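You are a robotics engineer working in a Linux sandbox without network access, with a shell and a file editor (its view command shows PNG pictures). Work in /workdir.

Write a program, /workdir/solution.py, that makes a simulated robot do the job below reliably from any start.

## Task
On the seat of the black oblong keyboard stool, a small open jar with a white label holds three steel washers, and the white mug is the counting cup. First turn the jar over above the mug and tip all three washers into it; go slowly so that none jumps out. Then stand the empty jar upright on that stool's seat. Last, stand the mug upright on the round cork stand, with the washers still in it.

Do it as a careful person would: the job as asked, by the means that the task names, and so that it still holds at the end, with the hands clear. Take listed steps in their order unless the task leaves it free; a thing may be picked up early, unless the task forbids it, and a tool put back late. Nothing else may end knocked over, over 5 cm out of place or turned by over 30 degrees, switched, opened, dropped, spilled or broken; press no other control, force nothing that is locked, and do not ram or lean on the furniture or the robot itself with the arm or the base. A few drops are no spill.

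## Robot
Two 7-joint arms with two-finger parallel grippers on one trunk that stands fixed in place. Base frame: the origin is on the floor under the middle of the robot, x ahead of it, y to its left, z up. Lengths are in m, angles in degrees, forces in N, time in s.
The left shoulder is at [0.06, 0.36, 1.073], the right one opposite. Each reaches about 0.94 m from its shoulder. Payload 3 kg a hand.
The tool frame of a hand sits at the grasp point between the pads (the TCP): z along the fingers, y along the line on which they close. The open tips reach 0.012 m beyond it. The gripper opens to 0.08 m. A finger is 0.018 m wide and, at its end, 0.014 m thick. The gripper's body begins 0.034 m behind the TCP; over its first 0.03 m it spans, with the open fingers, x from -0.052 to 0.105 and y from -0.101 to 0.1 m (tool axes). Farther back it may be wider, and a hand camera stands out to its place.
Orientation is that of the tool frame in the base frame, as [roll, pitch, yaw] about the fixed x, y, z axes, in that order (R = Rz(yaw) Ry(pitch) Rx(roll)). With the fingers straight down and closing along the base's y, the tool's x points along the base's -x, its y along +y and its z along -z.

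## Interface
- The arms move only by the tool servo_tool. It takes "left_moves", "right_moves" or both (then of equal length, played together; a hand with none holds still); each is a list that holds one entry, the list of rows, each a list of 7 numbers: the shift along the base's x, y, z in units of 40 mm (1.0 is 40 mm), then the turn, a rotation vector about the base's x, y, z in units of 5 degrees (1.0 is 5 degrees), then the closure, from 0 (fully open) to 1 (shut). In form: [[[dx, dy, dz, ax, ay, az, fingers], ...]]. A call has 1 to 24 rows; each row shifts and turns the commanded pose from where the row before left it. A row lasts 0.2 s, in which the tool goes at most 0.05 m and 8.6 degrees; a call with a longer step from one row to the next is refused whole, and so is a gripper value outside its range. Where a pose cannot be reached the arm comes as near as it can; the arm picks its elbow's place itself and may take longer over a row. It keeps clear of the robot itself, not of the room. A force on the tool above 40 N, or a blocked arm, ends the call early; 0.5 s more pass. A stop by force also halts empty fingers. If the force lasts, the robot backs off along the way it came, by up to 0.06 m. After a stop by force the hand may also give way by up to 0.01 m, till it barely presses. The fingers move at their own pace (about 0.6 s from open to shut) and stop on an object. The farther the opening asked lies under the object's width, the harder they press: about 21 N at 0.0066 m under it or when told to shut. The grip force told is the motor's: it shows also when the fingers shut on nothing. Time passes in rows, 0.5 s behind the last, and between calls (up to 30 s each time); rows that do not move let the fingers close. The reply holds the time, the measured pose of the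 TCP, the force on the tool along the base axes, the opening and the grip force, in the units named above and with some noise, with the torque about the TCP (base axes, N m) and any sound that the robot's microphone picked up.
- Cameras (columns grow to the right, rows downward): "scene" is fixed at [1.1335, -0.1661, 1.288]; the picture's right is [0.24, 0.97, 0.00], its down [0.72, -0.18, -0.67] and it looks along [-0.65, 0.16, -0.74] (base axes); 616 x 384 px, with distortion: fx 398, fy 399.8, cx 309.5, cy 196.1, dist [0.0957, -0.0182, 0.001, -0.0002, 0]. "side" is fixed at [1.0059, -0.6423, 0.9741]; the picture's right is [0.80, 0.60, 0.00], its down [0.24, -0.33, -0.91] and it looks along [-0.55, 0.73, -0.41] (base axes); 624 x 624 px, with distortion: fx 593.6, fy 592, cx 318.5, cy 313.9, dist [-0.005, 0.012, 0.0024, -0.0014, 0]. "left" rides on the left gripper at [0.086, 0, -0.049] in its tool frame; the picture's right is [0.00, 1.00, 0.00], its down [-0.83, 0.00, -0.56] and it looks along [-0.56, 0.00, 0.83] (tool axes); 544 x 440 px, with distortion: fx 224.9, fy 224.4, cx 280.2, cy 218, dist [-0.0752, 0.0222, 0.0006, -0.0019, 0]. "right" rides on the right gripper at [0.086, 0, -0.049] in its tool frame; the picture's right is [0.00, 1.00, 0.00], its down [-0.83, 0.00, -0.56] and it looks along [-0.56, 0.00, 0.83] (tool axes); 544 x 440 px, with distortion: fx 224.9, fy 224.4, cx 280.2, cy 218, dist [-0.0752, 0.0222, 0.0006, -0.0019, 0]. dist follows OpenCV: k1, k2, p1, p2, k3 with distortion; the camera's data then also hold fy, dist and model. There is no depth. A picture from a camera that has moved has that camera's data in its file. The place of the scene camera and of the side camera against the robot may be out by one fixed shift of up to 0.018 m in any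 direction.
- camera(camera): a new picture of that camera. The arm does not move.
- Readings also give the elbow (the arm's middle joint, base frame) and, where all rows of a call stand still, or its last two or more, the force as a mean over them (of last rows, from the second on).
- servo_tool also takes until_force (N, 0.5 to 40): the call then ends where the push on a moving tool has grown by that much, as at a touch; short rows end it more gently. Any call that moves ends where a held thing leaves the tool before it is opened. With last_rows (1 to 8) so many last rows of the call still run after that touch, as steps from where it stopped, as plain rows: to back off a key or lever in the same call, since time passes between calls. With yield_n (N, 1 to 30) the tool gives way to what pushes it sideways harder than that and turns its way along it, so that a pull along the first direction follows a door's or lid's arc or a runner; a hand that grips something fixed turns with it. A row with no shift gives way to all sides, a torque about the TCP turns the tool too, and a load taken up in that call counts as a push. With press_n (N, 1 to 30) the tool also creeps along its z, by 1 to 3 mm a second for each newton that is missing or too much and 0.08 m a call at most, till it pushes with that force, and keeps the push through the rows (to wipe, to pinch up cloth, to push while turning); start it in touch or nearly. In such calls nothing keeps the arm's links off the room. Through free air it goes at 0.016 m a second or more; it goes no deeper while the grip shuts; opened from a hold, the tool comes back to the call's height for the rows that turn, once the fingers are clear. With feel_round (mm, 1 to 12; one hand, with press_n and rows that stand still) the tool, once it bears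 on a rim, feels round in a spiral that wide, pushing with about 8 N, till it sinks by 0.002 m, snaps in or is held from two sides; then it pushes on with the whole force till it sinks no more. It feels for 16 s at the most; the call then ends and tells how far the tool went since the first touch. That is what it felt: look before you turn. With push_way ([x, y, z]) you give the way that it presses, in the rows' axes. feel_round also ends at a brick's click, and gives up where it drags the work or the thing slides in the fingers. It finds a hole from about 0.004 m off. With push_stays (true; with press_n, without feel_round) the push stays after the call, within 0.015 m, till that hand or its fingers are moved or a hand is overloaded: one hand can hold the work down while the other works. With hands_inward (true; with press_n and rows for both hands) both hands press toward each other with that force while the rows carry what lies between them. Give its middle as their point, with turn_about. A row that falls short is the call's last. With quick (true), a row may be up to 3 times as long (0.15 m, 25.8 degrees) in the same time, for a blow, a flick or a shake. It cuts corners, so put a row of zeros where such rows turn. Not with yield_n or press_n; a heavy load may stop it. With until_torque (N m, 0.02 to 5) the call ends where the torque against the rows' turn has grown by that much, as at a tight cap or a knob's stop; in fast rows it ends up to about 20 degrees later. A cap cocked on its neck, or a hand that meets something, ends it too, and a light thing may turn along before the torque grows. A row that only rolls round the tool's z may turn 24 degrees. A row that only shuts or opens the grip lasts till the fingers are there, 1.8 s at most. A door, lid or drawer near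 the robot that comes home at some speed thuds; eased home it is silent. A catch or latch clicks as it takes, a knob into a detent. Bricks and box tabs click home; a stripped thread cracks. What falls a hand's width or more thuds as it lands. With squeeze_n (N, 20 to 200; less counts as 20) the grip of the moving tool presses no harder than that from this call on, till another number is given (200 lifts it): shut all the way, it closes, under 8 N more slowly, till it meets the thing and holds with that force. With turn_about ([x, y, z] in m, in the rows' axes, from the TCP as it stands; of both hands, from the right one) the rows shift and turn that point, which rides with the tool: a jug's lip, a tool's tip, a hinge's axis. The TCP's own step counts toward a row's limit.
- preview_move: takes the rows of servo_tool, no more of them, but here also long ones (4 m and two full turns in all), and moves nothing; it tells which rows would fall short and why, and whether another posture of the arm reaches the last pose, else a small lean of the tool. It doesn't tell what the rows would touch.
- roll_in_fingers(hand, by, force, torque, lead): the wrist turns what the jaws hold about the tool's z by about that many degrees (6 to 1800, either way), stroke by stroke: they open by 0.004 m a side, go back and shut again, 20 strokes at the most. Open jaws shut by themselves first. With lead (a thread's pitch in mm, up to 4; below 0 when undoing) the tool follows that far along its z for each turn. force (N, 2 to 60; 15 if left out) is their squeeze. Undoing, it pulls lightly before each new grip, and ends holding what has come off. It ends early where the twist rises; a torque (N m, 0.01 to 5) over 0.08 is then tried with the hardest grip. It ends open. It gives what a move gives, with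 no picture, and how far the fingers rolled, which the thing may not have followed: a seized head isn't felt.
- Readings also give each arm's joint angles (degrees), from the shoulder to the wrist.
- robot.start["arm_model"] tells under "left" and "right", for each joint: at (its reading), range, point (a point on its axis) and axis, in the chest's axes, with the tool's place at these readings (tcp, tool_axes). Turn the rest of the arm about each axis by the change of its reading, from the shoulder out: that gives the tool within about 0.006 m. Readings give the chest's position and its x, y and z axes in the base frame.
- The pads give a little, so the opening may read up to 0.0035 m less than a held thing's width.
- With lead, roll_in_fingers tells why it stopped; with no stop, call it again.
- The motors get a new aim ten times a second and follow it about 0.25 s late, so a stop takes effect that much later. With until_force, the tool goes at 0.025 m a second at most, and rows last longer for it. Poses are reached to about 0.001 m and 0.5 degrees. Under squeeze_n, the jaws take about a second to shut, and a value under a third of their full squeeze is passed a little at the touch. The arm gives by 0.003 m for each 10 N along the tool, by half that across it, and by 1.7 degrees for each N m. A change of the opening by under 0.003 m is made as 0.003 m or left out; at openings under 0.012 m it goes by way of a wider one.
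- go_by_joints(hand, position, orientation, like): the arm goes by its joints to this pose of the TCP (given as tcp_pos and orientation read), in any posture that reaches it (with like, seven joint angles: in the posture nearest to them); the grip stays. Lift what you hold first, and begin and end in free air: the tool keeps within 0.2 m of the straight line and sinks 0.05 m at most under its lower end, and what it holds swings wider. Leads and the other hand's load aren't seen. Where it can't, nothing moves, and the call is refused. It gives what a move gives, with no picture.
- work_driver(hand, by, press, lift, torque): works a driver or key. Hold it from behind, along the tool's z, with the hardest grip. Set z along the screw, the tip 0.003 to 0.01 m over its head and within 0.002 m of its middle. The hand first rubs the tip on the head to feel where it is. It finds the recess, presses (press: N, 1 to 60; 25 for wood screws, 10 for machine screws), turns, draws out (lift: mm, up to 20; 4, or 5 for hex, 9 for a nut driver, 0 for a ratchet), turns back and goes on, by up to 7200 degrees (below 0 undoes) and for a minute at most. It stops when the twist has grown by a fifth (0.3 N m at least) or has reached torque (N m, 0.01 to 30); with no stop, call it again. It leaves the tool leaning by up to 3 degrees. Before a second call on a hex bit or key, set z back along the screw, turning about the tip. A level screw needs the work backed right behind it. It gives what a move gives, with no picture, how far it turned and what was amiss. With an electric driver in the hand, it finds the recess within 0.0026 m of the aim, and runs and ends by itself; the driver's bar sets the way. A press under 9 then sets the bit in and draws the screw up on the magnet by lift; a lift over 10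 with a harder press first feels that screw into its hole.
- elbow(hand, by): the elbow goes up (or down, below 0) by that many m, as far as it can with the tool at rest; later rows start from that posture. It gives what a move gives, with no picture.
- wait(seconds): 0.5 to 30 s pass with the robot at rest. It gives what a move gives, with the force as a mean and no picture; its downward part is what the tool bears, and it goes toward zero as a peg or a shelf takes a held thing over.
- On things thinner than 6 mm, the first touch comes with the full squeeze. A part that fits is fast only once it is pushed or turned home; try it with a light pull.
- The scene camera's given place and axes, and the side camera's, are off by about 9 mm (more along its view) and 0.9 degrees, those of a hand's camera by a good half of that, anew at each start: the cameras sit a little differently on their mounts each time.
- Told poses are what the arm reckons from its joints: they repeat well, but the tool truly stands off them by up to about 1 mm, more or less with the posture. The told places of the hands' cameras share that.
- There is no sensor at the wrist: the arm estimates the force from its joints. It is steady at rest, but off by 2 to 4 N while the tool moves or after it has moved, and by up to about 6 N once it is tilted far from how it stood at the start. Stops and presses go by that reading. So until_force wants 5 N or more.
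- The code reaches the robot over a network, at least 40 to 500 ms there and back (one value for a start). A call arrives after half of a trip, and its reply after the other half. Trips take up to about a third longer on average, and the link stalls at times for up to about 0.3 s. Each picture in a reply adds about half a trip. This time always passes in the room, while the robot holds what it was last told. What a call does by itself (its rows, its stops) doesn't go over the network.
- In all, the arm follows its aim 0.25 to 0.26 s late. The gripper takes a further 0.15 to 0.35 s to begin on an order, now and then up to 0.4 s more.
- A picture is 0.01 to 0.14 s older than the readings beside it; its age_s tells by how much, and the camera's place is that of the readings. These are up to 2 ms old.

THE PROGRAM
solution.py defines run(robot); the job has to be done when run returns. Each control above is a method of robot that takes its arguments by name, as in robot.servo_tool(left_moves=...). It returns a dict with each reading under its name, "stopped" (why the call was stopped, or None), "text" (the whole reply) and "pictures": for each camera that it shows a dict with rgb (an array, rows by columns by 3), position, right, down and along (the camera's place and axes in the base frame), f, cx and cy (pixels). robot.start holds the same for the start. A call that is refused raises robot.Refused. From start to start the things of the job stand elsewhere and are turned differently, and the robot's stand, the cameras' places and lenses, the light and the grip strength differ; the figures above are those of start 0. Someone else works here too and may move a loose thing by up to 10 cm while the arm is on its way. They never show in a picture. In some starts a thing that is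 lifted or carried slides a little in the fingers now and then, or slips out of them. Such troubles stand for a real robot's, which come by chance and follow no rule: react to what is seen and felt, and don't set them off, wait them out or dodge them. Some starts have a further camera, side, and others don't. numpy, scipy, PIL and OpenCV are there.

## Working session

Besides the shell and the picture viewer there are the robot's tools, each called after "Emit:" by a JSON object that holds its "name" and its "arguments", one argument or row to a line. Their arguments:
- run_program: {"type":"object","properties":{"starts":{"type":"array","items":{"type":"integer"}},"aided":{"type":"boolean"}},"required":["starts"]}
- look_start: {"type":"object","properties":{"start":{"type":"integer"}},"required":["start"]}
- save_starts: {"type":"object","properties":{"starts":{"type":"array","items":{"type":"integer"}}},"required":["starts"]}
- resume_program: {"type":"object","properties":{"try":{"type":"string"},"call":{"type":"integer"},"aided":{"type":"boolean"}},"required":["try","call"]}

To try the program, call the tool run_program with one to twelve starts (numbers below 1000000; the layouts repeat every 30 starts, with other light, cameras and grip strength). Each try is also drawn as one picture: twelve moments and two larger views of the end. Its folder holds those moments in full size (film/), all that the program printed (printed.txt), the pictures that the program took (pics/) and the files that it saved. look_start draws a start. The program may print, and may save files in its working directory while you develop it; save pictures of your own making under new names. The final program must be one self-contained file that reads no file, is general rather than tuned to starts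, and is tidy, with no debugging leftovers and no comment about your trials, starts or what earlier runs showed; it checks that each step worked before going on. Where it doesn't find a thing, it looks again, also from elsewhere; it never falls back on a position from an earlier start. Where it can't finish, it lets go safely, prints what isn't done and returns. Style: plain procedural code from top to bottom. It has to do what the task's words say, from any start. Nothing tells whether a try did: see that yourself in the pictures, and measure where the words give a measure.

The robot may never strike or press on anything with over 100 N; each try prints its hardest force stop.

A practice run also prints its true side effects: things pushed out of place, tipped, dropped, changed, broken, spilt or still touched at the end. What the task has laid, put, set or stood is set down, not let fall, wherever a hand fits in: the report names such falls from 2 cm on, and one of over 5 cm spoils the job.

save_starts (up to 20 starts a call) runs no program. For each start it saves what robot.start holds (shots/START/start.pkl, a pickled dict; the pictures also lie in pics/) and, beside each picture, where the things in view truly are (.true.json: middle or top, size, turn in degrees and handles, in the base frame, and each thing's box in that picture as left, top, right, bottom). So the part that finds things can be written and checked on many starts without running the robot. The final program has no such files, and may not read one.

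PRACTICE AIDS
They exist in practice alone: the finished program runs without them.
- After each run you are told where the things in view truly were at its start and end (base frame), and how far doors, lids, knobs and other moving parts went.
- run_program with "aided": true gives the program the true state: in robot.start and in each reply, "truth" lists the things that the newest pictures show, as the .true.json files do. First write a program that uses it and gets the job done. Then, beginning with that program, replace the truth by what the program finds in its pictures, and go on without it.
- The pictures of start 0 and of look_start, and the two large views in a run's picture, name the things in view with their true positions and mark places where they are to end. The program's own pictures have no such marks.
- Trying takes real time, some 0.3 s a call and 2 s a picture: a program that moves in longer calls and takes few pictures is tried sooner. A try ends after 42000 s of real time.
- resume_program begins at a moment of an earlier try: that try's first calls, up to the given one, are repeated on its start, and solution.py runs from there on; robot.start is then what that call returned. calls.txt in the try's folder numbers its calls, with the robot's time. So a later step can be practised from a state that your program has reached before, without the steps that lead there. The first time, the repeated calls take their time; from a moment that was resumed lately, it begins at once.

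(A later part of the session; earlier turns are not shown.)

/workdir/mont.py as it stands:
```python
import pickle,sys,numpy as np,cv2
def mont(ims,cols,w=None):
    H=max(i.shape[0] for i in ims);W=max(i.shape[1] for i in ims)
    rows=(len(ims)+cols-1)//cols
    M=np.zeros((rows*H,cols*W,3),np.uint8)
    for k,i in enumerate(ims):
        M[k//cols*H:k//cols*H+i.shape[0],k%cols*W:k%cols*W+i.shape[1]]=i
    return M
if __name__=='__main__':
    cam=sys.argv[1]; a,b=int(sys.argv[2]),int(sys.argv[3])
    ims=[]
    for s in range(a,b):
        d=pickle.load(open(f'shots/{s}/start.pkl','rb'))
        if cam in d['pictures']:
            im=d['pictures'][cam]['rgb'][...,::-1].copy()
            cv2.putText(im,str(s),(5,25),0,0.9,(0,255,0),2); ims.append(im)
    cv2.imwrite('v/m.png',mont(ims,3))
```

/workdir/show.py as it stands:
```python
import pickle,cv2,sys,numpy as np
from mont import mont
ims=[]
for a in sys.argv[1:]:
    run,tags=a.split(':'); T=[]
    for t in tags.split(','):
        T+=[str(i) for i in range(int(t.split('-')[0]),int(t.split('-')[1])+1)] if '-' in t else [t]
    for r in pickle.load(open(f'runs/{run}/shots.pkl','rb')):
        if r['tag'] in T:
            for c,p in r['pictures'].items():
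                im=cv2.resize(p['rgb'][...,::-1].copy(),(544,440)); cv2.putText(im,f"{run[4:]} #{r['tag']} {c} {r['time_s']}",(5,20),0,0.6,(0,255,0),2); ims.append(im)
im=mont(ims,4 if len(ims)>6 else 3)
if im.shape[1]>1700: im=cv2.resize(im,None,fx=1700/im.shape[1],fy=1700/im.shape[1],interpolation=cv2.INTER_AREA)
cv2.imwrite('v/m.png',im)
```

Emit:
{"name": "run_program", "arguments": {
  "starts": [11,20,21,22,23,24,25,26,27,28,29,30],
  "aided": true
}}

```text
start 11: the program ran to its end; ended at 194 s after 128 calls; force stops 0; side effects: none; picture: runs/012_start11/film.png
truly, at the start (base frame, m): small jar middle [0.652, -0.16, 0.509], turned -90.0 degrees; mug middle [0.652, -0.071, 0.514], turned -92.0 degrees; washer middle [0.65, -0.16, 0.477], turned -90.0 degrees; stool seat top [0.651, -0.052, 0.468], turned -100.0 degrees; vinyl record middle [0.666, 0.176, 0.48], turned -66.0 degrees
truly, at the end (base frame, m): small jar middle [0.652, -0.183, 0.51], turned -85.0 degrees; mug middle [0.652, -0.074, 0.514], turned -91.0 degrees; washer middle [0.652, -0.048, 0.478], turned -175.0 degrees; washer middle [0.646, -0.048, 0.475], turned -159.0 degrees; washer middle [0.629, -0.041, 0.485], turned -88.0 degrees; stool seat top [0.651, -0.052, 0.468], turned -100.0 degrees; vinyl record middle [0.666, 0.177, 0.48], turned -66.0 degrees; keyboard stool middle [0.651, -0.052, 0.234], turned -100.0 degrees
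I cannot find the mug standing upright.
Not done: standing the mug on the stand.

start 20: the program ran to its end; ended at 152 s after 74 calls; force stops 0; side effects: pick jar tipped; picture: runs/012_start20/film.png
truly, at the start (base frame, m): small jar middle [0.652, -0.16, 0.509], turned -90.0 degrees; mug middle [0.652, -0.071, 0.514], turned -92.0 degrees; washer middle [0.65, -0.16, 0.472], turned -90.0 degrees; washer middle [0.65, -0.16, 0.474], turned -90.0 degrees; washer middle [0.65, -0.16, 0.477], turned -90.0 degrees; stool seat top [0.651, -0.052, 0.468], turned -100.0 degrees; cork record stand middle [0.668, 0.135, 0.474], turned -88.0 degrees
truly, at the end (base frame, m): small jar middle [1.063, -0.24, 0.029], turned -97.0 degrees; mug middle [0.652, -0.071, 0.514], turned -92.0 degrees; washer middle [0.663, -0.04, 0.476], turned -146.0 degrees; washer middle [0.638, -0.067, 0.477], turned 88.0 degrees; washer middle [0.644, -0.054, 0.475], turned 124.0 degrees; stool seat top [0.651, -0.052, 0.468], turned -100.0 degrees; cork record stand middle [0.668, 0.135, 0.474], turned -88.0 degrees; keyboard stool middle [0.651, -0.052, 0.234], turned -100.0 degrees
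I cannot find the jar standing upright.
Not done: tipping the washers into the mug; standing the empty jar on the seat; standing the mug on the stand.

start 21: the program ran to its end; ended at 146 s after 99 calls; force stops 0; side effects: none; picture: runs/012_start21/film.png
truly, at the start (base frame, m): small jar middle [0.652, -0.16, 0.509], turned -90.0 degrees; mug middle [0.652, -0.071, 0.514], turned -92.0 degrees; stool seat top [0.651, -0.052, 0.468], turned -100.0 degrees; cork record stand middle [0.668, 0.134, 0.474], turned -89.0 degrees
truly, at the end (base frame, m): small jar middle [0.661, -0.19, 0.509], turned -97.0 degrees; mug middle [0.668, 0.123, 0.532], turned -93.0 degrees; washer middle [0.662, 0.132, 0.492], turned -82.0 degrees; washer middle [0.666, 0.139, 0.494], turned 178.0 degrees; stool seat top [0.651, -0.052, 0.468], turned -100.0 degrees; cork record stand middle [0.668, 0.134, 0.474], turned -89.0 degrees; keyboard stool middle [0.651, -0.052, 0.234], turned -100.0 degrees
truly, parts that move: stool clamp knob turns from 0 (shut) to 360 (open) degrees: 360 at the start, 360 to 360 on the way, 360 at the end
All done.

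start 22: the program ran to its end; ended at 150 s after 99 calls; force stops 0; side effects: none; picture: runs/012_start22/film.png
truly, at the start (base frame, m): small jar middle [0.652, -0.16, 0.509], turned -90.0 degrees; mug middle [0.652, -0.071, 0.514], turned -92.0 degrees; washer middle [0.65, -0.16, 0.472], turned -90.0 degrees; washer middle [0.65, -0.16, 0.474], turned -90.0 degrees; washer middle [0.65, -0.16, 0.477], turned -90.0 degrees; cork record stand middle [0.667, 0.134, 0.474], turned -91.0 degrees
truly, at the end (base frame, m): small jar middle [0.649, -0.191, 0.509], turned -90.0 degrees; mug middle [0.666, 0.122, 0.532], turned -94.0 degrees; washer middle [0.646, 0.157, 0.5], turned 25.0 degrees; washer middle [0.658, 0.139, 0.494], turned 130.0 degrees; washer middle [0.67, 0.147, 0.491], turned -150.0 degrees; stool seat top [0.651, -0.052, 0.468], turned -100.0 degrees; cork record stand middle [0.667, 0.134, 0.474], turned -91.0 degrees; keyboard stool middle [0.651, -0.052, 0.234], turned -100.0 degrees
All done.

start 23: the program ran to its end; ended at 156 s after 99 calls; force stops 0; side effects: none; picture: runs/012_start23/film.png
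truly, at the start (base frame, m): small jar middle [0.652, -0.16, 0.509], turned -90.0 degrees; mug middle [0.652, -0.071, 0.514], turned -92.0 degrees; washer middle [0.65, -0.16, 0.477], turned -90.0 degrees; cork record stand middle [0.668, 0.134, 0.474], turned -89.0 degrees
truly, at the end (base frame, m): small jar middle [0.652, -0.183, 0.51], turned -85.0 degrees; mug middle [0.671, 0.123, 0.532], turned -92.0 degrees; washer middle [0.668, 0.153, 0.493], turned -126.0 degrees; washer middle [0.667, 0.144, 0.491], turned 173.0 degrees; stool seat top [0.651, -0.052, 0.468], turned -100.0 degrees; cork record stand middle [0.668, 0.135, 0.474], turned -89.0 degrees; keyboard stool middle [0.651, -0.052, 0.234], turned -100.0 degrees
All done.

start 24: the program ran to its end; ended at 165 s after 99 calls; force stops 0; side effects: none; picture: runs/012_start24/film.png
truly, at the start (base frame, m): small jar middle [0.652, -0.16, 0.509], turned -90.0 degrees; mug middle [0.652, -0.071, 0.514], turned -92.0 degrees; washer middle [0.65, -0.16, 0.472], turned -90.0 degrees; washer middle [0.65, -0.16, 0.474], turned -90.0 degrees; washer middle [0.65, -0.16, 0.477], turned -90.0 degrees; stool seat top [0.651, -0.052, 0.468], turned -100.0 degrees; cork record stand middle [0.667, 0.137, 0.474], turned -93.0 degrees
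truly, at the end (base frame, m): small jar middle [0.653, -0.183, 0.509], turned -90.0 degrees; mug middle [0.667, 0.127, 0.532], turned -93.0 degrees; washer middle [0.653, 0.129, 0.493], turned 84.0 degrees; washer middle [0.671, 0.153, 0.491], turned 146.0 degrees; washer middle [0.654, 0.138, 0.494], turned 162.0 degrees; stool seat top [0.651, -0.052, 0.468], turned -100.0 degrees; cork record stand middle [0.667, 0.137, 0.474], turned -93.0 degrees; keyboard stool middle [0.651, -0.052, 0.234], turned -100.0 degrees
All done.

start 25: the program ran to its end; ended at 163 s after 99 calls; force stops 0; side effects: none; picture: runs/012_start25/film.png
truly, at the start (base frame, m): small jar middle [0.652, -0.16, 0.509], turned -90.0 degrees; mug middle [0.652, -0.071, 0.514], turned -92.0 degrees; washer middle [0.65, -0.16, 0.472], turned -90.0 degrees; washer middle [0.65, -0.16, 0.474], turned -90.0 degrees; washer middle [0.65, -0.16, 0.477], turned -90.0 degrees; stool seat top [0.651, -0.052, 0.468], turned -100.0 degrees; cork record stand middle [0.667, 0.134, 0.474], turned -91.0 degrees
truly, at the end (base frame, m): small jar middle [0.653, -0.184, 0.509], turned -85.0 degrees; mug middle [0.67, 0.118, 0.533], turned -90.0 degrees; washer middle [0.657, 0.131, 0.495], turned -180.0 degrees; washer middle [0.671, 0.15, 0.491], turned 127.0 degrees; washer middle [0.669, 0.125, 0.493], turned -175.0 degrees; stool seat top [0.651, -0.052, 0.468], turned -100.0 degrees; cork record stand middle [0.667, 0.134, 0.474], turned -91.0 degrees; keyboard stool middle [0.651, -0.052, 0.234], turned -100.0 degrees
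All done.

start 26: the program ran to its end; ended at 225 s after 154 calls; force stops 0; side effects: none; picture: runs/012_start26/film.png
truly, at the start (base frame, m): small jar middle [0.652, -0.16, 0.509], turned -90.0 degrees; mug middle [0.652, -0.071, 0.514], turned -92.0 degrees; washer middle [0.65, -0.16, 0.472], turned -90.0 degrees; washer middle [0.65, -0.16, 0.477], turned -90.0 degrees; stool seat top [0.651, -0.052, 0.468], turned -100.0 degrees; cork record stand middle [0.668, 0.132, 0.474], turned -90.0 degrees
truly, at the end (base frame, m): small jar middle [0.652, -0.185, 0.51], turned -90.0 degrees; mug middle [0.652, -0.071, 0.514], turned -92.0 degrees; washer middle [0.64, -0.037, 0.477], turned -69.0 degrees; stool seat top [0.651, -0.052, 0.468], turned -100.0 degrees; cork record stand middle [0.668, 0.132, 0.474], turned -90.0 degrees; keyboard stool middle [0.651, -0.052, 0.234], turned -100.0 degrees
truly, parts that move: stool clamp knob turns from 0 (shut) to 360 (open) degrees: 360 at the start, 360 to 360 on the way, 360 at the end
Not done: standing the mug on the stand.

start 27: the program ran to its end; ended at 152 s after 99 calls; force stops 0; side effects: none; picture: runs/012_start27/film.png
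truly, at the start (base frame, m): small jar middle [0.652, -0.16, 0.509], turned -90.0 degrees; mug middle [0.652, -0.071, 0.514], turned -92.0 degrees; washer middle [0.65, -0.16, 0.472], turned -90.0 degrees; washer middle [0.65, -0.16, 0.474], turned -90.0 degrees; washer middle [0.65, -0.16, 0.477], turned -90.0 degrees; stool seat top [0.651, -0.052, 0.468], turned -100.0 degrees; cork record stand middle [0.668, 0.134, 0.474], turned -88.0 degrees
truly, at the end (base frame, m): small jar middle [0.652, -0.185, 0.51], turned -86.0 degrees; mug middle [0.667, 0.121, 0.533], turned -91.0 degrees; washer middle [0.659, 0.151, 0.491], turned 124.0 degrees; washer middle [0.688, 0.143, 0.492], turned 128.0 degrees; washer middle [0.667, 0.131, 0.494], turned 135.0 degrees; stool seat top [0.651, -0.052, 0.468], turned -100.0 degrees; cork record stand middle [0.668, 0.134, 0.474], turned -88.0 degrees; keyboard stool middle [0.651, -0.052, 0.234], turned -100.0 degrees
All done.

start 28: the program ran to its end; ended at 148 s after 99 calls; force stops 0; side effects: none; picture: runs/012_start28/film.png
truly, at the start (base frame, m): small jar middle [0.652, -0.16, 0.509], turned -90.0 degrees; mug middle [0.652, -0.071, 0.514], turned -92.0 degrees; washer middle [0.65, -0.16, 0.474], turned -90.0 degrees; washer middle [0.65, -0.16, 0.477], turned -90.0 degrees; stool seat top [0.651, -0.052, 0.468], turned -100.0 degrees; cork record stand middle [0.667, 0.131, 0.474], turned -89.0 degrees
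truly, at the end (base frame, m): small jar middle [0.656, -0.184, 0.509], turned -90.0 degrees; mug middle [0.676, 0.122, 0.533], turned -89.0 degrees; washer middle [0.665, 0.148, 0.493], turned -85.0 degrees; washer middle [0.695, 0.139, 0.492], turned -51.0 degrees; washer middle [0.655, 0.142, 0.492], turned -83.0 degrees; stool seat top [0.651, -0.052, 0.468], turned -100.0 degrees; cork record stand middle [0.667, 0.131, 0.474], turned -89.0 degrees; keyboard stool middle [0.651, -0.052, 0.234], turned -100.0 degrees
All done.

start 29: the program ran to its end; ended at 153 s after 118 calls; force stops 0; side effects: none; picture: runs/012_start29/film.png
truly, at the start (base frame, m): small jar middle [0.652, -0.16, 0.509], turned -90.0 degrees; mug middle [0.652, -0.071, 0.514], turned -92.0 degrees; washer middle [0.65, -0.16, 0.477], turned -90.0 degrees; stool seat top [0.651, -0.052, 0.468], turned -100.0 degrees; cork record stand middle [0.668, 0.132, 0.474], turned -90.0 degrees
truly, at the end (base frame, m): small jar middle [0.648, -0.19, 0.509], turned -90.0 degrees; mug middle [0.664, 0.119, 0.533], turned -92.0 degrees; washer middle [0.652, 0.134, 0.494], turned 93.0 degrees; washer middle [0.668, 0.143, 0.493], turned 165.0 degrees; washer middle [0.686, 0.139, 0.492], turned -156.0 degrees; stool seat top [0.651, -0.052, 0.468], turned -100.0 degrees; cork record stand middle [0.668, 0.132, 0.474], turned -90.0 degrees; keyboard stool middle [0.651, -0.052, 0.234], turned -100.0 degrees
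truly, parts that move: stool clamp knob turns from 0 (shut) to 360 (open) degrees: 360 at the start, 360 to 360 on the way, 360 at the end
All done.

start 30: the program ran to its end; ended at 140 s after 99 calls; force stops 0; side effects: none; picture: runs/012_start30/film.png
truly, at the start (base frame, m): small jar middle [0.652, -0.11, 0.509], turned -90.0 degrees; mug middle [0.652, -0.021, 0.514], turned -92.0 degrees; washer middle [0.65, -0.11, 0.472], turned -90.0 degrees; washer middle [0.65, -0.11, 0.474], turned -90.0 degrees; washer middle [0.65, -0.11, 0.477], turned -90.0 degrees; stool seat top [0.651, -0.002, 0.468], turned -100.0 degrees; cork record stand middle [0.667, 0.185, 0.474], turned -91.0 degrees
truly, at the end (base frame, m): small jar middle [0.654, -0.134, 0.509], turned -85.0 degrees; mug middle [0.666, 0.173, 0.532], turned -96.0 degrees; washer middle [0.649, 0.209, 0.5], turned -16.0 degrees; washer middle [0.654, 0.178, 0.493], turned 102.0 degrees; washer middle [0.68, 0.184, 0.492], turned -143.0 degrees; stool seat top [0.651, -0.002, 0.468], turned -100.0 degrees; cork record stand middle [0.667, 0.185, 0.474], turned -91.0 degrees; keyboard stool middle [0.651, -0.002, 0.234], turned -100.0 degrees
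All done.
```

```bash
cd /workdir && python3 events.py 012 | cut -c1-170 | head -120
```

```text
012_start11 bc [1.08, 0.06, 0.07] ws [0.53, 0.23] mug [ 1.5 -1.1  0.3] jar [ 0.9 -0.7 -0.5]
      71.0 TEXT servo_tool 43 heard: thud, thud
      133.4 find view:left stand -> None
      133.4 note view:left stand -> False
      133.4 confirmed view:left stand -> False
      133.4 find view:right stand -> None
      133.4 note view:right stand -> False
      133.4 confirmed view:right stand -> False
      137.6 find view:left stand -> None
      137.6 note view:left stand -> False
      137.6 confirmed view:left stand -> False
      137.6 find view:right stand -> None
      137.6 note view:right stand -> False
      137.6 confirmed view:right stand -> False
      142.8 find view:left stand -> None
      142.8 note view:left stand -> False
      142.8 confirmed view:left stand -> False
      142.8 find view:right stand -> None
      142.8 note view:right stand -> False
      142.8 confirmed view:right stand -> False
      147.7 find view:left stand -> None
      147.7 note view:left stand -> False
      147.7 confirmed view:left stand -> False
      147.7 find view:right stand -> None
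      147.7 note view:right stand -> False
      147.7 confirmed view:right stand -> False
      150.7 find view:left stand -> None
      150.7 note view:left stand -> False
      150.7 confirmed view:left stand -> False
      150.7 find view:right stand -> None
      150.7 note view:right stand -> False
      150.7 confirmed view:right stand -> False
      153.6 find view:left stand -> None
      153.6 note view:left stand -> False
      153.6 confirmed view:left stand -> False
      153.6 find view:right stand -> None
      153.6 note view:right stand -> False
      153.6 confirmed view:right stand -> False
      156.5 find view:left stand -> None
      156.5 note view:left stand -> False
      156.5 confirmed view:left stand -> False
      156.5 find view:right stand -> None
      156.5 note view:right stand -> False
      156.5 confirmed view:right stand -> False
      159.4 find view:left stand -> None
      159.4 note view:left stand -> False
      159.4 confirmed view:left stand -> False
      159.4 find view:right stand -> None
      159.4 note view:right stand -> False
      159.4 confirmed view:right stand -> False
      162.3 carry_mug -> False
      172.9 lower_to_touch left -> None
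      178.5 find view:left mug reach=0.130 -> None
      180.9 find view:left mug reach=0.200 -> None
      183.3 find view:left mug reach=0.200 -> None
      186.0 find view:left mug reach=0.200 -> None
      188.6 find view:left mug reach=0.200 -> None
      191.2 find view:left mug reach=0.200 -> None
      191.2 inspect left mug -> None
012_start20 bc [1.07, 0.06] ws [] mug [ 0.4 -1.6  0.3] jar [-0.  -1.2  0.2] stand [-0.7 -1.5  0.3]
      83.4 TEXT servo_tool 43 heard: thud
      132.4 find view:right jar reach=0.130 -> None
      132.4 TEXT servo_tool 63 heard: thud
      135.1 find view:right jar reach=0.200 -> None
      138.4 find view:right jar reach=0.200 -> None
      142.0 find view:right jar reach=0.200 -> None
      144.7 find view:right jar reach=0.200 -> None
      148.2 find view:right jar reach=0.200 -> None
      148.2 inspect right jar -> None
012_start21 bc [1.12, 0.09, 0.14] ws [0.59, 0.19] mug [0.8 0.7 0. ] jar [ 0.2  0.9 -1.4] stand [0.8 1.9 1.9]
      66.3 TEXT servo_tool 43 heard: thud
012_start22 bc [1.06, 0.06, 0.08] ws [0.63, 0.23] mug [-1.   0.7 -0.6] jar [-1.3  0.6 -1.9] stand [-1.2  2.  -0.2]
012_start23 bc [1.14, 0.1, 0.06] ws [0.54, 0.22] mug [ 1.2 -0.8  0.6] jar [ 0.4 -0.2 -0.1] stand [1.6 0.2 1.3]
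      69.4 TEXT servo_tool 43 heard: thud, thud
012_start24 bc [1.06, 0.07, 0.09] ws [0.64, 0.22] mug [ 0.5  1.2 -0.4] jar [ 0.2  0.6 -2.1] stand [ 0.3  1.6 -0.8]
      73.2 TEXT servo_tool 43 heard: thud, thud
012_start25 bc [1.08, 0.08, 0.08] ws [0.67, 0.18] mug [ 0.3 -0.2 -0.3] jar [-0.3  0.1 -1.4] stand [ 0.8  1.5 -1.1]
      72.7 TEXT servo_tool 43 heard: thud
012_start26 bc [1.01, 0.06, 0.06] ws [0.64, 0.18] mug [ 1.1 -0.8  0.4] jar [ 0.6 -0.2 -0.2] stand [ 0.  -1.  -0.7]
      67.8 TEXT servo_tool 43 heard: thud
      124.6 find view:left mug -> None
      124.6 note view:left mug -> False
      124.6 confirmed view:left mug -> False
      124.6 take_mug -> False
      137.9 find view:left mug -> None
      137.9 note view:left mug -> False
      137.9 confirmed view:left mug -> False
      137.9 take_mug -> False
      151.3 find view:left mug -> None
      151.3 note view:left mug -> False
      151.3 confirmed view:left mug -> False
      151.3 take_mug -> False
      165.1 find view:left mug -> None
      165.1 note view:left mug -> False
      165.1 confirmed view:left mug -> False
      165.1 take_mug -> False
      178.6 find view:left mug -> None
      178.6 note view:left mug -> False
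      178.6 confirmed view:left mug -> False
      178.6 take_mug -> False
      192.2 find view:left mug -> None
      192.2 note view:left mug -> False
      192.2 confirmed view:left mug -> False
      192.2 take_mug -> False
      206.0 find view:left mug -> None
      206.0 note view:left mug -> False
      206.0 confirmed view:left mug -> False
      206.0 take_mug -> False
      220.0 find view:left mug -> None
      220.0 note view:left mug -> False
      220.0 confirmed view:left mug -> False
      220.0 take_mug -> False
012_start27 bc [1.08, 0.08, 0.07] ws [0.67, 0.21] mug [ 1.  -0.   0.5] jar [ 0.2  0.4 -0.3] stand [1.7 0.6 0.2]
      67.6 TEXT servo_tool 43 heard: thud
012_start28 bc [1.03, 0.12, 0.09] ws [0.66, 0.2] mug [0.4 0.1 0.6] jar [ 0.3  0.3 -0.1] stand [-0.2  0.8  1.2]
      67.3 TEXT servo_tool 43 heard: thud
012_start29 bc [1.06, 0.06, 0.1] ws [0.67, 0.2] mug [-0.9 -0.5 -0.8] jar [-1.  -0.6 -2.1] stand [-1.9  0.4 -1.2]
      58.7 TEXT servo_tool 43 heard: thud
      111.0 find_in_hand view:left left -> None
      111.0 find_in_hand view:left left -> None
```

```bash
cd /workdir && sed 's/  */ /g' runs/012_start20/log.txt | awk '/grasp right jar/{f=1} f' | grep -v -e ' err ' -e 'find view' | cut -c1-190 | head -60
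```

```text
59.2 grasp right jar [0.052,0.062] -> True
59.2 servo_tool 33 right [0.652, -0.1745, 0.5358] w 0.0566 F [-4.9, -2.2, 0.9] q [9.1, 80.2, -1.6, 88.9, 134.4, 64.6, 12.6]
61.4 glide right [P[0.6508, -0.1668, 0.5188]z[0.6, 0.74, -0.31],P[0.6515, -0.1758, 0.5358]z[0.6, 0.74, -0.31]] step=0.006 -> True
61.4 take_jar -> True
61.4 picture 14 right
61.4 find_in_hand view:right right -> P[0.0228, 0.0014, -0.004]z[0.96, -0.01, -0.27]
61.4 jar_sits_well -> True
61.4 TEXT preview_move 35 every row is in reach
61.4 reachable right list23 -> True
61.4 choose_pour -> 18
61.4 servo_tool 36 right [0.6887, -0.1736, 0.573] w 0.0566 F [-5.0, -3.7, -0.9] q [-9.0, 79.8, 22.1, 93.1, 163.5, 58.9, -19.4]
67.7 glide right [P[0.6515, -0.1758, 0.573]z[0.6, 0.74, -0.31],P[0.6888, -0.1743, 0.573]z[0.91, 0.3, -0.28],P[0.6888, -0.1743, 0.573]z[0.91, 0.3, -0.28]] 0.010 4 -> True
67.7 picture 15 right
67.7 find_in_hand view:right right -> P[0.0228, 0.0008, -0.0028]z[0.96, -0.01, -0.28]
67.7 jar_sits_well -> True
67.7 picture 16 left
67.7 note view:left mug -> True
67.7 confirmed view:left mug -> True
67.7 servo_tool 39 right [0.6785, -0.1104, 0.6157] w 0.0566 F [-4.0, -3.5, -0.3] q [-19.2, 83.4, 37.6, 97.3, 163.6, 57.4, -123.2]
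75.5 servo_tool 40 right [0.6765, -0.1044, 0.6148] w 0.0566 F [-2.9, -4.0, 0.7] q [-19.5, 84.3, 38.4, 97.1, 163.7, 57.4, -128.0]
76.7 glide right list13 step=0.012 turn=4 -> True
76.7 picture 17 left
76.7 note view:left mug -> True
76.7 confirmed view:left mug -> True
76.7 servo_tool 42 right [0.668, -0.0855, 0.6145] w 0.0566 F [-2.3, -5.3, -0.4] q [-15.7, 84.3, 36.7, 97.5, 163.6, 63.0, -156.0]
83.4 TEXT servo_tool 43 heard: thud
83.4 servo_tool 43 right [0.6497, -0.0694, 0.6228] w 0.0566 F [-2.7, -4.7, 0.0] q [-10.9, 82.2, 33.4, 100.9, 164.2, 72.3, -182.5]
89.2 servo_tool 44 right [0.6414, -0.063, 0.6232] w 0.0566 F [-3.3, -4.7, -0.8] q [-7.9, 81.9, 31.2, 101.4, 164.2, 77.2, -195.2]
92.8 glide right list10 step=0.004 turn=1.500 -> True
92.8 wait 45 right [0.6415, -0.0629, 0.6234] w 0.0566 F [-2.3, -4.9, -0.7] q [-7.9, 81.8, 31.2, 101.5, 164.3, 77.0, -195.3]
95.3 servo_tool 46 right [0.6814, -0.1217, 0.6139] w 0.0566 F [-3.2, -3.6, 1.1] q [-28.9, 91.2, 44.8, 96.2, 157.2, 53.1, -124.9]
101.2 servo_tool 47 right [0.6888, -0.1743, 0.5719] w 0.0566 F [-2.9, -3.5, -0.1] q [-28.8, 92.4, 39.6, 90.8, 150.9, 50.9, -37.6]
106.3 glide right list23 step=0.012 turn=4 -> True
106.3 tip_jar -> True
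106.3 picture 18 left
106.3 note view:left mug -> True
106.3 TEXT preview_move 49 every row is in reach
106.3 reachable right [P[0.6056, -0.2436, 0.6121]z[0.6, 0.74, -0.31],P[0.6497, -0.1892, 0.5121]z[0.6, 0.74, -0.31]] -> True
106.3 choose_grasp list8 -> [P[0.6538, -0.1862, 0.5356]z[0.07, -0.01, 1.0],50]
106.3 choose_spot -> [P[0.6538, -0.1862, 0.5356]z[0.07, -0.01, 1.0],50]
106.3 picture 19 right
106.3 find_in_hand view:right right -> P[0.023, 0.001, -0.0034]z[0.96, -0.01, -0.29]
106.3 servo_tool 51 right [0.6504, -0.1865, 0.5309] w 0.0566 F [-3.7, -3.4, 2.2] q [-24.8, 90.3, 31.9, 85.1, 105.5, 39.0, -0.7]
113.3 glide right [P[0.6883, -0.1751, 0.5735]z[0.91, 0.3, -0.28],P[0.6491, -0.1878, 0.5735]z[0.59, 0.74, -0.32],P[0.6491, -0.1878, 0.5329]z[0.59, 0.74, -0.32]] 0.010 4 -> True
113.3 bring_jar_back -> P[0.6538, -0.1862, 0.5356]z[0.07, -0.01, 1.0]
113.3 picture 20 right
113.3 find_in_hand view:right right -> P[0.0234, 0.001, -0.0034]z[0.96, -0.01, -0.28]
113.3 bottom_contrast view:right P[0.6552, -0.1847, 0.554]z[0.07, -0.0, 1.0] -> 0.059
113.3 TEXT servo_tool 53 stopped in row 13 (right hand): the force on the tool changed by as much as was asked; the commanded pose now lies on the row's line, as far along as the tool got
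113.3 servo_tool 53 right [0.6502, -0.1867, 0.5111] w 0.0566 F [-4.4, -3.5, 2.5] q [-20.3, 91.6, 27.5, 81.5, 107.9, 42.9, 1.1]
117.8 glide right [P[0.6491, -0.1879, 0.4974]z[0.59, 0.74, -0.32]] step=0.002 until_force=6 -> False
117.8 picture 21 right
117.8 find_in_hand view:right right -> P[0.0231, 0.0015, -0.0032]z[0.96, -0.01, -0.29]
117.8 lower right P[0.6538, -0.1862, 0.5356]z[0.07, -0.01, 1.0] 0.015 -> True
117.8 servo_tool 55 right [0.6501, -0.1867, 0.511] w 0.0795 F [-4.4, -3.3, 1.8] q [-20.3, 91.6, 27.5, 81.5, 107.9, 42.9, 1.1]
120.3 glide right [P[0.6502, -0.1867, 0.5111]z[0.6, 0.73, -0.32]] -> True
120.3 servo_tool 56 right [0.6054, -0.2404, 0.6108] w 0.0795 F [-3.4, -4.5, 1.1] q [-32.6, 72.4, 28.7, 108.1, 109.9, 44.5, -4.2]
123.6 glide right [P[0.6123, -0.2332, 0.5311]z[0.6, 0.73, -0.32],P[0.606, -0.241, 0.6111]z[0.6, 0.73, -0.32]] step=0.015 -> True
123.6 servo_tool 57 right [0.6325, -0.2227, 0.7172] w 0.0795 F [-3.5, -1.2, 0.7] q [-19.6, 50.9, 30.8, 109.8, 142.1, 12.5, -6.8]
125.4 glide right [P[0.6331, -0.222, 0.7175]z[0.54, 0.45, -0.71]] 0.035 7 -> True
```

```bash
cd /workdir && sed 's/  */ /g' runs/012_start20/log.txt | awk '$1>125' | grep -v -e ' err ' | cut -c1-190 | head -24; python3 - <<'E'
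import pickle,numpy as np
S=pickle.load(open('runs/012_start20/shots.pkl','rb'))
for r in S[19:]:
    print(r['tag'],r['time_s'],list(r['pictures']),[(t['centre'],t['yaw'],t.get('tilt')) for t in r.get('truth',[]) if 'jar' in t['name']])
E
python3 show.py 012_start20:21-26
```

```text
125.4 glide right [P[0.6331, -0.222, 0.7175]z[0.54, 0.45, -0.71]] 0.035 7 -> True
125.4 servo_tool 58 left [0.6006, -0.0319, 0.6629] w 0.0799 F [0.0, 0.9, 0.1] q [41.5, 60.5, -10.5, 101.4, -32.2, -7.2, -133.8]
127.6 glide left [P[0.6012, -0.0314, 0.6622]z[0.38, -0.18, -0.91]] 0.035 7 -> True
127.6 picture 22 left
127.6 find view:left mug reach=0.130 -> P[0.6532, -0.056, 0.5619]z[0.03, -0.04, 1.0]
127.6 inspect left mug -> view:left
127.6 servo_tool 60 left [0.6002, 0.0984, 0.732] w 0.0799 F [0.9, -0.9, -0.1] q [31.3, 45.2, -12.9, 121.0, -42.7, -14.6, -136.9]
130.6 glide left [P[0.6013, 0.0982, 0.7311]z[0.38, -0.18, -0.91]] 0.035 7 -> True
130.6 servo_tool 61 right [0.6342, -0.202, 0.6183] w 0.0795 F [-2.9, -2.3, 0.3] q [-12.2, 64.9, 24.5, 98.9, 144.5, 17.3, -10.8]
132.4 glide right [P[0.6353, -0.202, 0.6184]z[0.54, 0.45, -0.71]] 0.035 7 -> True
132.4 picture 23 right
132.4 find view:right jar reach=0.130 -> None
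132.4 TEXT servo_tool 63 heard: thud
132.4 servo_tool 63 right [0.6347, -0.2025, 0.718] w 0.0795 F [-5.1, -1.9, 1.4] q [-16.7, 51.2, 30.1, 108.3, 145.8, 12.1, -8.4]
135.1 glide right [P[0.6353, -0.202, 0.7184]z[0.54, 0.45, -0.71]] 0.035 7 -> True
135.1 picture 24 right
135.1 find view:right jar reach=0.200 -> None
135.1 servo_tool 65 right [0.6345, -0.1233, 0.6882] w 0.0795 F [-3.5, -2.8, 0.2] q [-0.6, 55.0, 21.8, 101.4, 155.6, 14.6, -8.3]
138.4 glide right [P[0.6353, -0.122, 0.6884]z[0.54, 0.45, -0.71]] 0.035 7 -> True
138.4 picture 25 right
138.4 find view:right jar reach=0.200 -> None
138.4 servo_tool 67 right [0.6346, -0.2811, 0.6879] w 0.0795 F [-3.7, -1.9, 1.4] q [-22.7, 53.2, 27.7, 110.0, 129.7, 15.7, 1.1]
142.0 glide right [P[0.6353, -0.282, 0.6884]z[0.54, 0.45, -0.71]] 0.035 7 -> True
142.0 picture 26 right
19 106.3 ['right'] [([0.692, -0.173, 0.571], -122.0, 1)]
20 113.3 ['right'] [([0.652, -0.183, 0.53], -90.0, 4)]
21 117.8 ['right'] [([0.652, -0.184, 0.51], -90.0, 4)]
22 127.6 ['left'] [([0.652, -0.184, 0.51], -90.0, 3)]
23 132.4 ['right'] [([0.828, -0.221, 0.387], -118.0, 127)]
24 135.1 ['right'] [([1.063, -0.24, 0.029], -97.0, 90)]
25 138.4 ['right'] [([1.063, -0.24, 0.029], -97.0, 90)]
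26 142.0 ['right'] [([1.063, -0.24, 0.029], -97.0, 90)]
27 144.7 ['right'] [([1.063, -0.24, 0.029], -97.0, 90)]
28 148.2 ['right'] [([1.063, -0.24, 0.029], -97.0, 90)]
```

View /workdir/v/m.png

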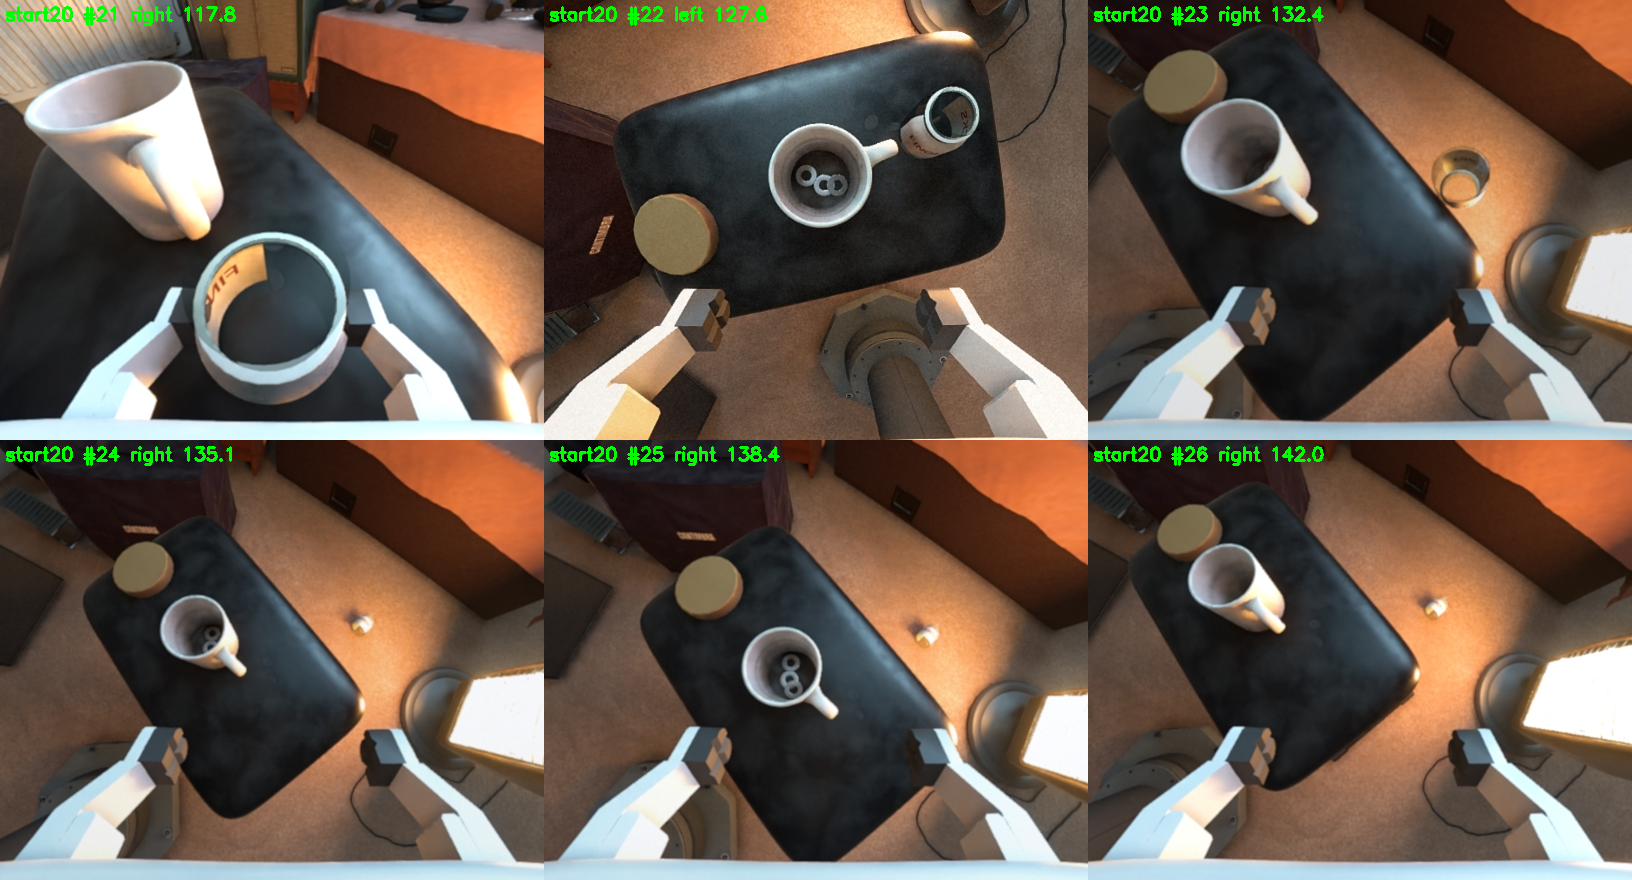

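View /workdir/runs/012_start20/film.png

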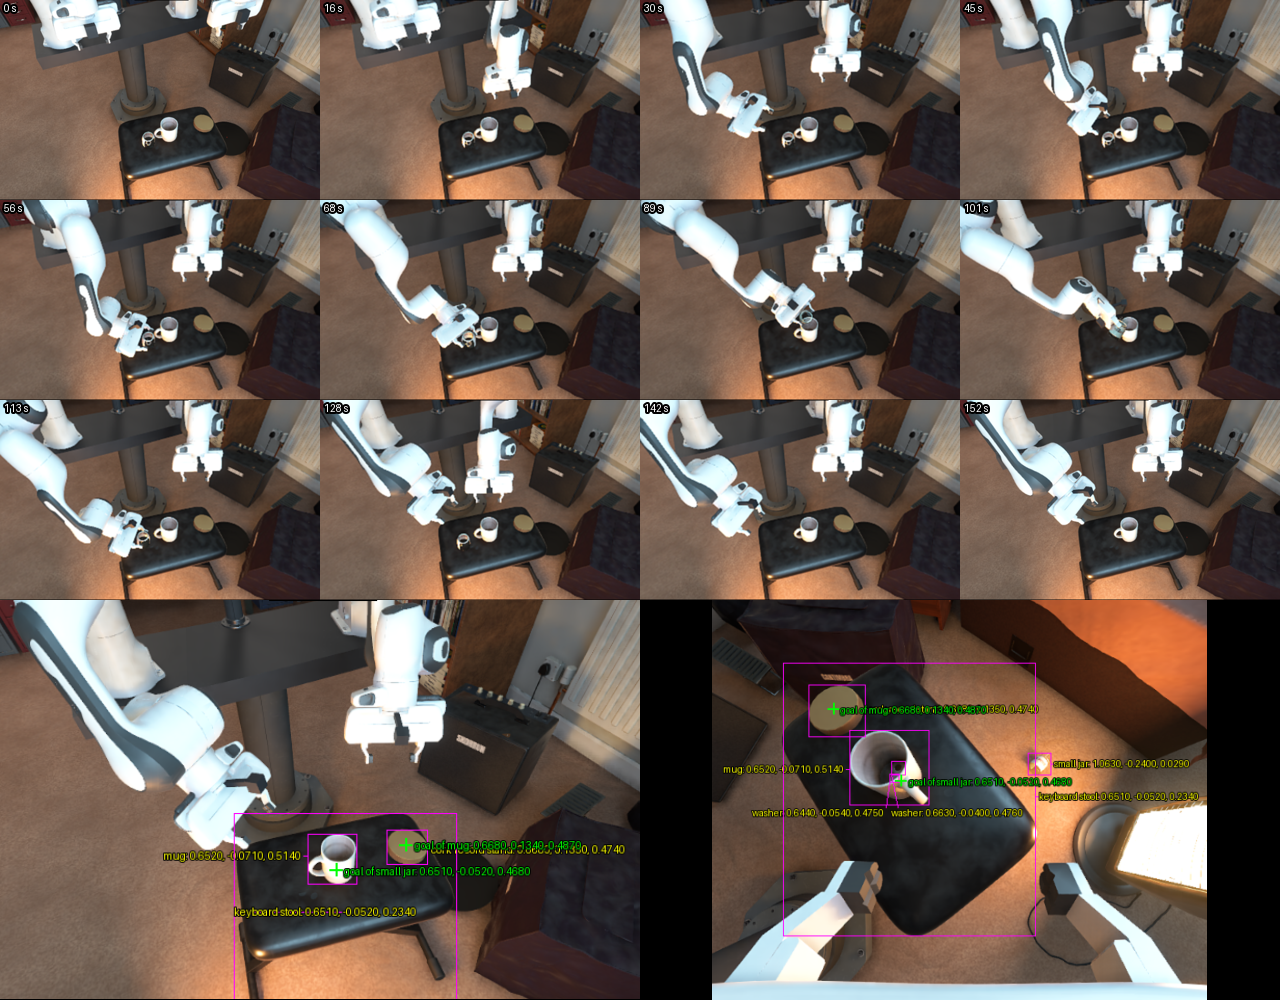

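```bash
cd /workdir && for s in 26 29; do sed 's/  */ /g' runs/012_start$s/log.txt | awk '/choose_pinch/{f=1} f' | grep -e picture -e 'find' -e grasp | cut -c1-120 | head -14; echo; done; sed 's/  */ /g' runs/012_start11/log.txt | awk '/washers_are/{f=1} f' | grep -e picture -e 'find' -e grasp -e inspect| cut -c1-120 | head -24;  sed 's/  */ /g' runs/012_start11/log.txt | awk '$1>159' | cut -c1-150 | head -24
```

```text
120.9 picture 28 left
120.9 find view:left mug -> P[0.6538, -0.0547, 0.5607]z[0.02, -0.0, 1.0]
124.6 picture 29 left
124.6 find view:left mug -> None
128.9 picture 30 left
128.9 find view:left mug reach=0.130 -> P[0.6533, -0.055, 0.5606]z[0.03, -0.01, 1.0]
128.9 picture 31 right
128.9 find view:right jar -> P[0.6536, -0.1864, 0.5372]z[0.08, 0.0, 1.0]
131.5 picture 32 left
131.5 find view:left stand reach=0.130 -> P[0.668, 0.131, 0.4844]z[0.0, 0.07, 1.0]
134.5 picture 33 left
134.5 find view:left mug -> P[0.6538, -0.055, 0.561]z[0.02, -0.0, 1.0]
137.9 picture 34 left
137.9 find view:left mug -> None

105.8 picture 28 left
105.8 find view:left mug -> P[0.651, -0.0552, 0.5607]z[0.02, -0.01, 1.0]
109.1 picture 29 left
109.1 find view:left mug -> P[0.6514, -0.0549, 0.5608]z[0.02, -0.01, 1.0]
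111.0 grasp left mug [0.002,0.012] -> True
111.0 picture 30 left
111.0 find_in_hand view:left left -> None
111.0 picture 31 left
111.0 find_in_hand view:left left -> None
111.0 picture 32 left
111.0 find_in_hand view:left left -> None
123.1 picture 33 left
123.1 find view:left mug reach=0.130 -> P[0.6514, -0.0557, 0.561]z[0.02, -0.02, 1.0]
123.1 picture 34 right

118.9 picture 25 left
118.9 find view:left mug reach=0.130 -> P[0.6536, -0.0554, 0.5614]z[0.05, -0.06, 1.0]
118.9 inspect left mug -> view:left
118.9 picture 26 right
118.9 find view:right jar -> P[0.6539, -0.1839, 0.5368]z[0.05, 0.0, 1.0]
121.7 picture 27 left
121.7 find view:left stand reach=0.130 -> P[0.6659, 0.1726, 0.4819]z[-0.0, 0.02, 1.0]
123.5 picture 28 left
123.5 find view:left stand reach=0.130 -> P[0.6663, 0.1741, 0.4806]z[-0.0, 0.01, 1.0]
123.5 inspect left stand height=0.270 -> view:left
127.4 picture 29 left
127.4 find view:left mug -> P[0.6534, -0.0547, 0.5609]z[0.02, -0.0, 1.0]
131.3 picture 30 left
131.3 find view:left mug -> P[0.6531, -0.0546, 0.5606]z[0.02, -0.0, 1.0]
133.4 grasp left mug [0.002,0.012] -> True
133.4 picture 31 left
133.4 find_in_hand view:left left -> P[0.0063, 0.0371, -0.0222]z[0.22, 0.01, -0.98]
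133.4 picture 32 left
133.4 find_in_hand view:left left -> P[0.006, 0.0366, -0.0227]z[0.22, 0.02, -0.98]
133.4 picture 33 left
133.4 find view:left stand -> None
133.4 picture 34 right
133.4 find view:right stand -> None
137.6 picture 35 left
159.4 glide left [P[0.6808, 0.2085, 0.5732]z[0.19, -0.13, -0.97]] 0.010 3 -> True
159.4 picture 53 left
159.4 find_in_hand view:left left -> P[0.0057, 0.0372, -0.0222]z[0.22, 0.03, -0.98]
159.4 picture 54 left
159.4 find view:left stand -> None
159.4 note view:left stand -> False
159.4 confirmed view:left stand -> False
159.4 picture 55 right
159.4 find view:right stand -> None
159.4 note view:right stand -> False
159.4 confirmed view:right stand -> False
159.4 servo_tool 111 left [0.6803, 0.2074, 0.5717] w 0.0062 F [-0.1, -1.5, -3.7] q [-7.1, 73.9, 15.9, 90.0, -49.6, 8.8, -160.1]
162.3 glide left [P[0.6808, 0.2086, 0.5733]z[0.19, -0.13, -0.97]] 0.010 3 -> True
162.3 carry_mug -> False
162.3 servo_tool 112 left [0.6662, -0.0229, 0.5738] w 0.0062 F [0.4, 0.3, -3.1] q [15.1, 82.9, 20.2, 68.1, -44.1, 23.6, -149.0]
167.9 glide left [P[0.6676, -0.021, 0.5766]z[0.17, -0.11, -0.98]] 0.010 3 -> True
167.9 TEXT servo_tool 113 stopped in row 20 (left hand): the force on the tool changed by as much as was asked; the commanded pose now lies on the row
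167.9 servo_tool 113 left [0.6661, -0.0228, 0.5371] w 0.0062 F [1.1, 0.3, -2.6] q [16.6, 90.1, 20.3, 59.7, -43.3, 24.4, -151.4]
172.9 glide left [P[0.6676, -0.021, 0.5191]z[0.17, -0.11, -0.98]] step=0.002 until_force=6 -> False
172.9 lower_to_touch left -> None
172.9 servo_tool 114 left [0.6662, -0.0228, 0.5372] w 0.0361 F [0.7, -0.5, -0.1] q [16.6, 90.1, 20.3, 59.7, -43.3, 24.4, -151.4]
174.3 glide left [P[0.6661, -0.0228, 0.5371]z[0.17, -0.11, -0.98]] -> True
174.3 servo_tool 115 left [0.6661, -0.0229, 0.607] w 0.0361 F [0.3, 0.5, -0.7] q [14.1, 77.1, 20.5, 74.1, -44.6, 24.0, -147.6]
176.3 glide left [P[0.6661, -0.0228, 0.6071]z[0.17, -0.11, -0.98]] step=0.012 -> True
```

```bash
cd /workdir && python3 show.py 012_start26:28,29 012_start29:29,30 012_start11:28,31 012_start21:29,30
```

```text
(no output)
```

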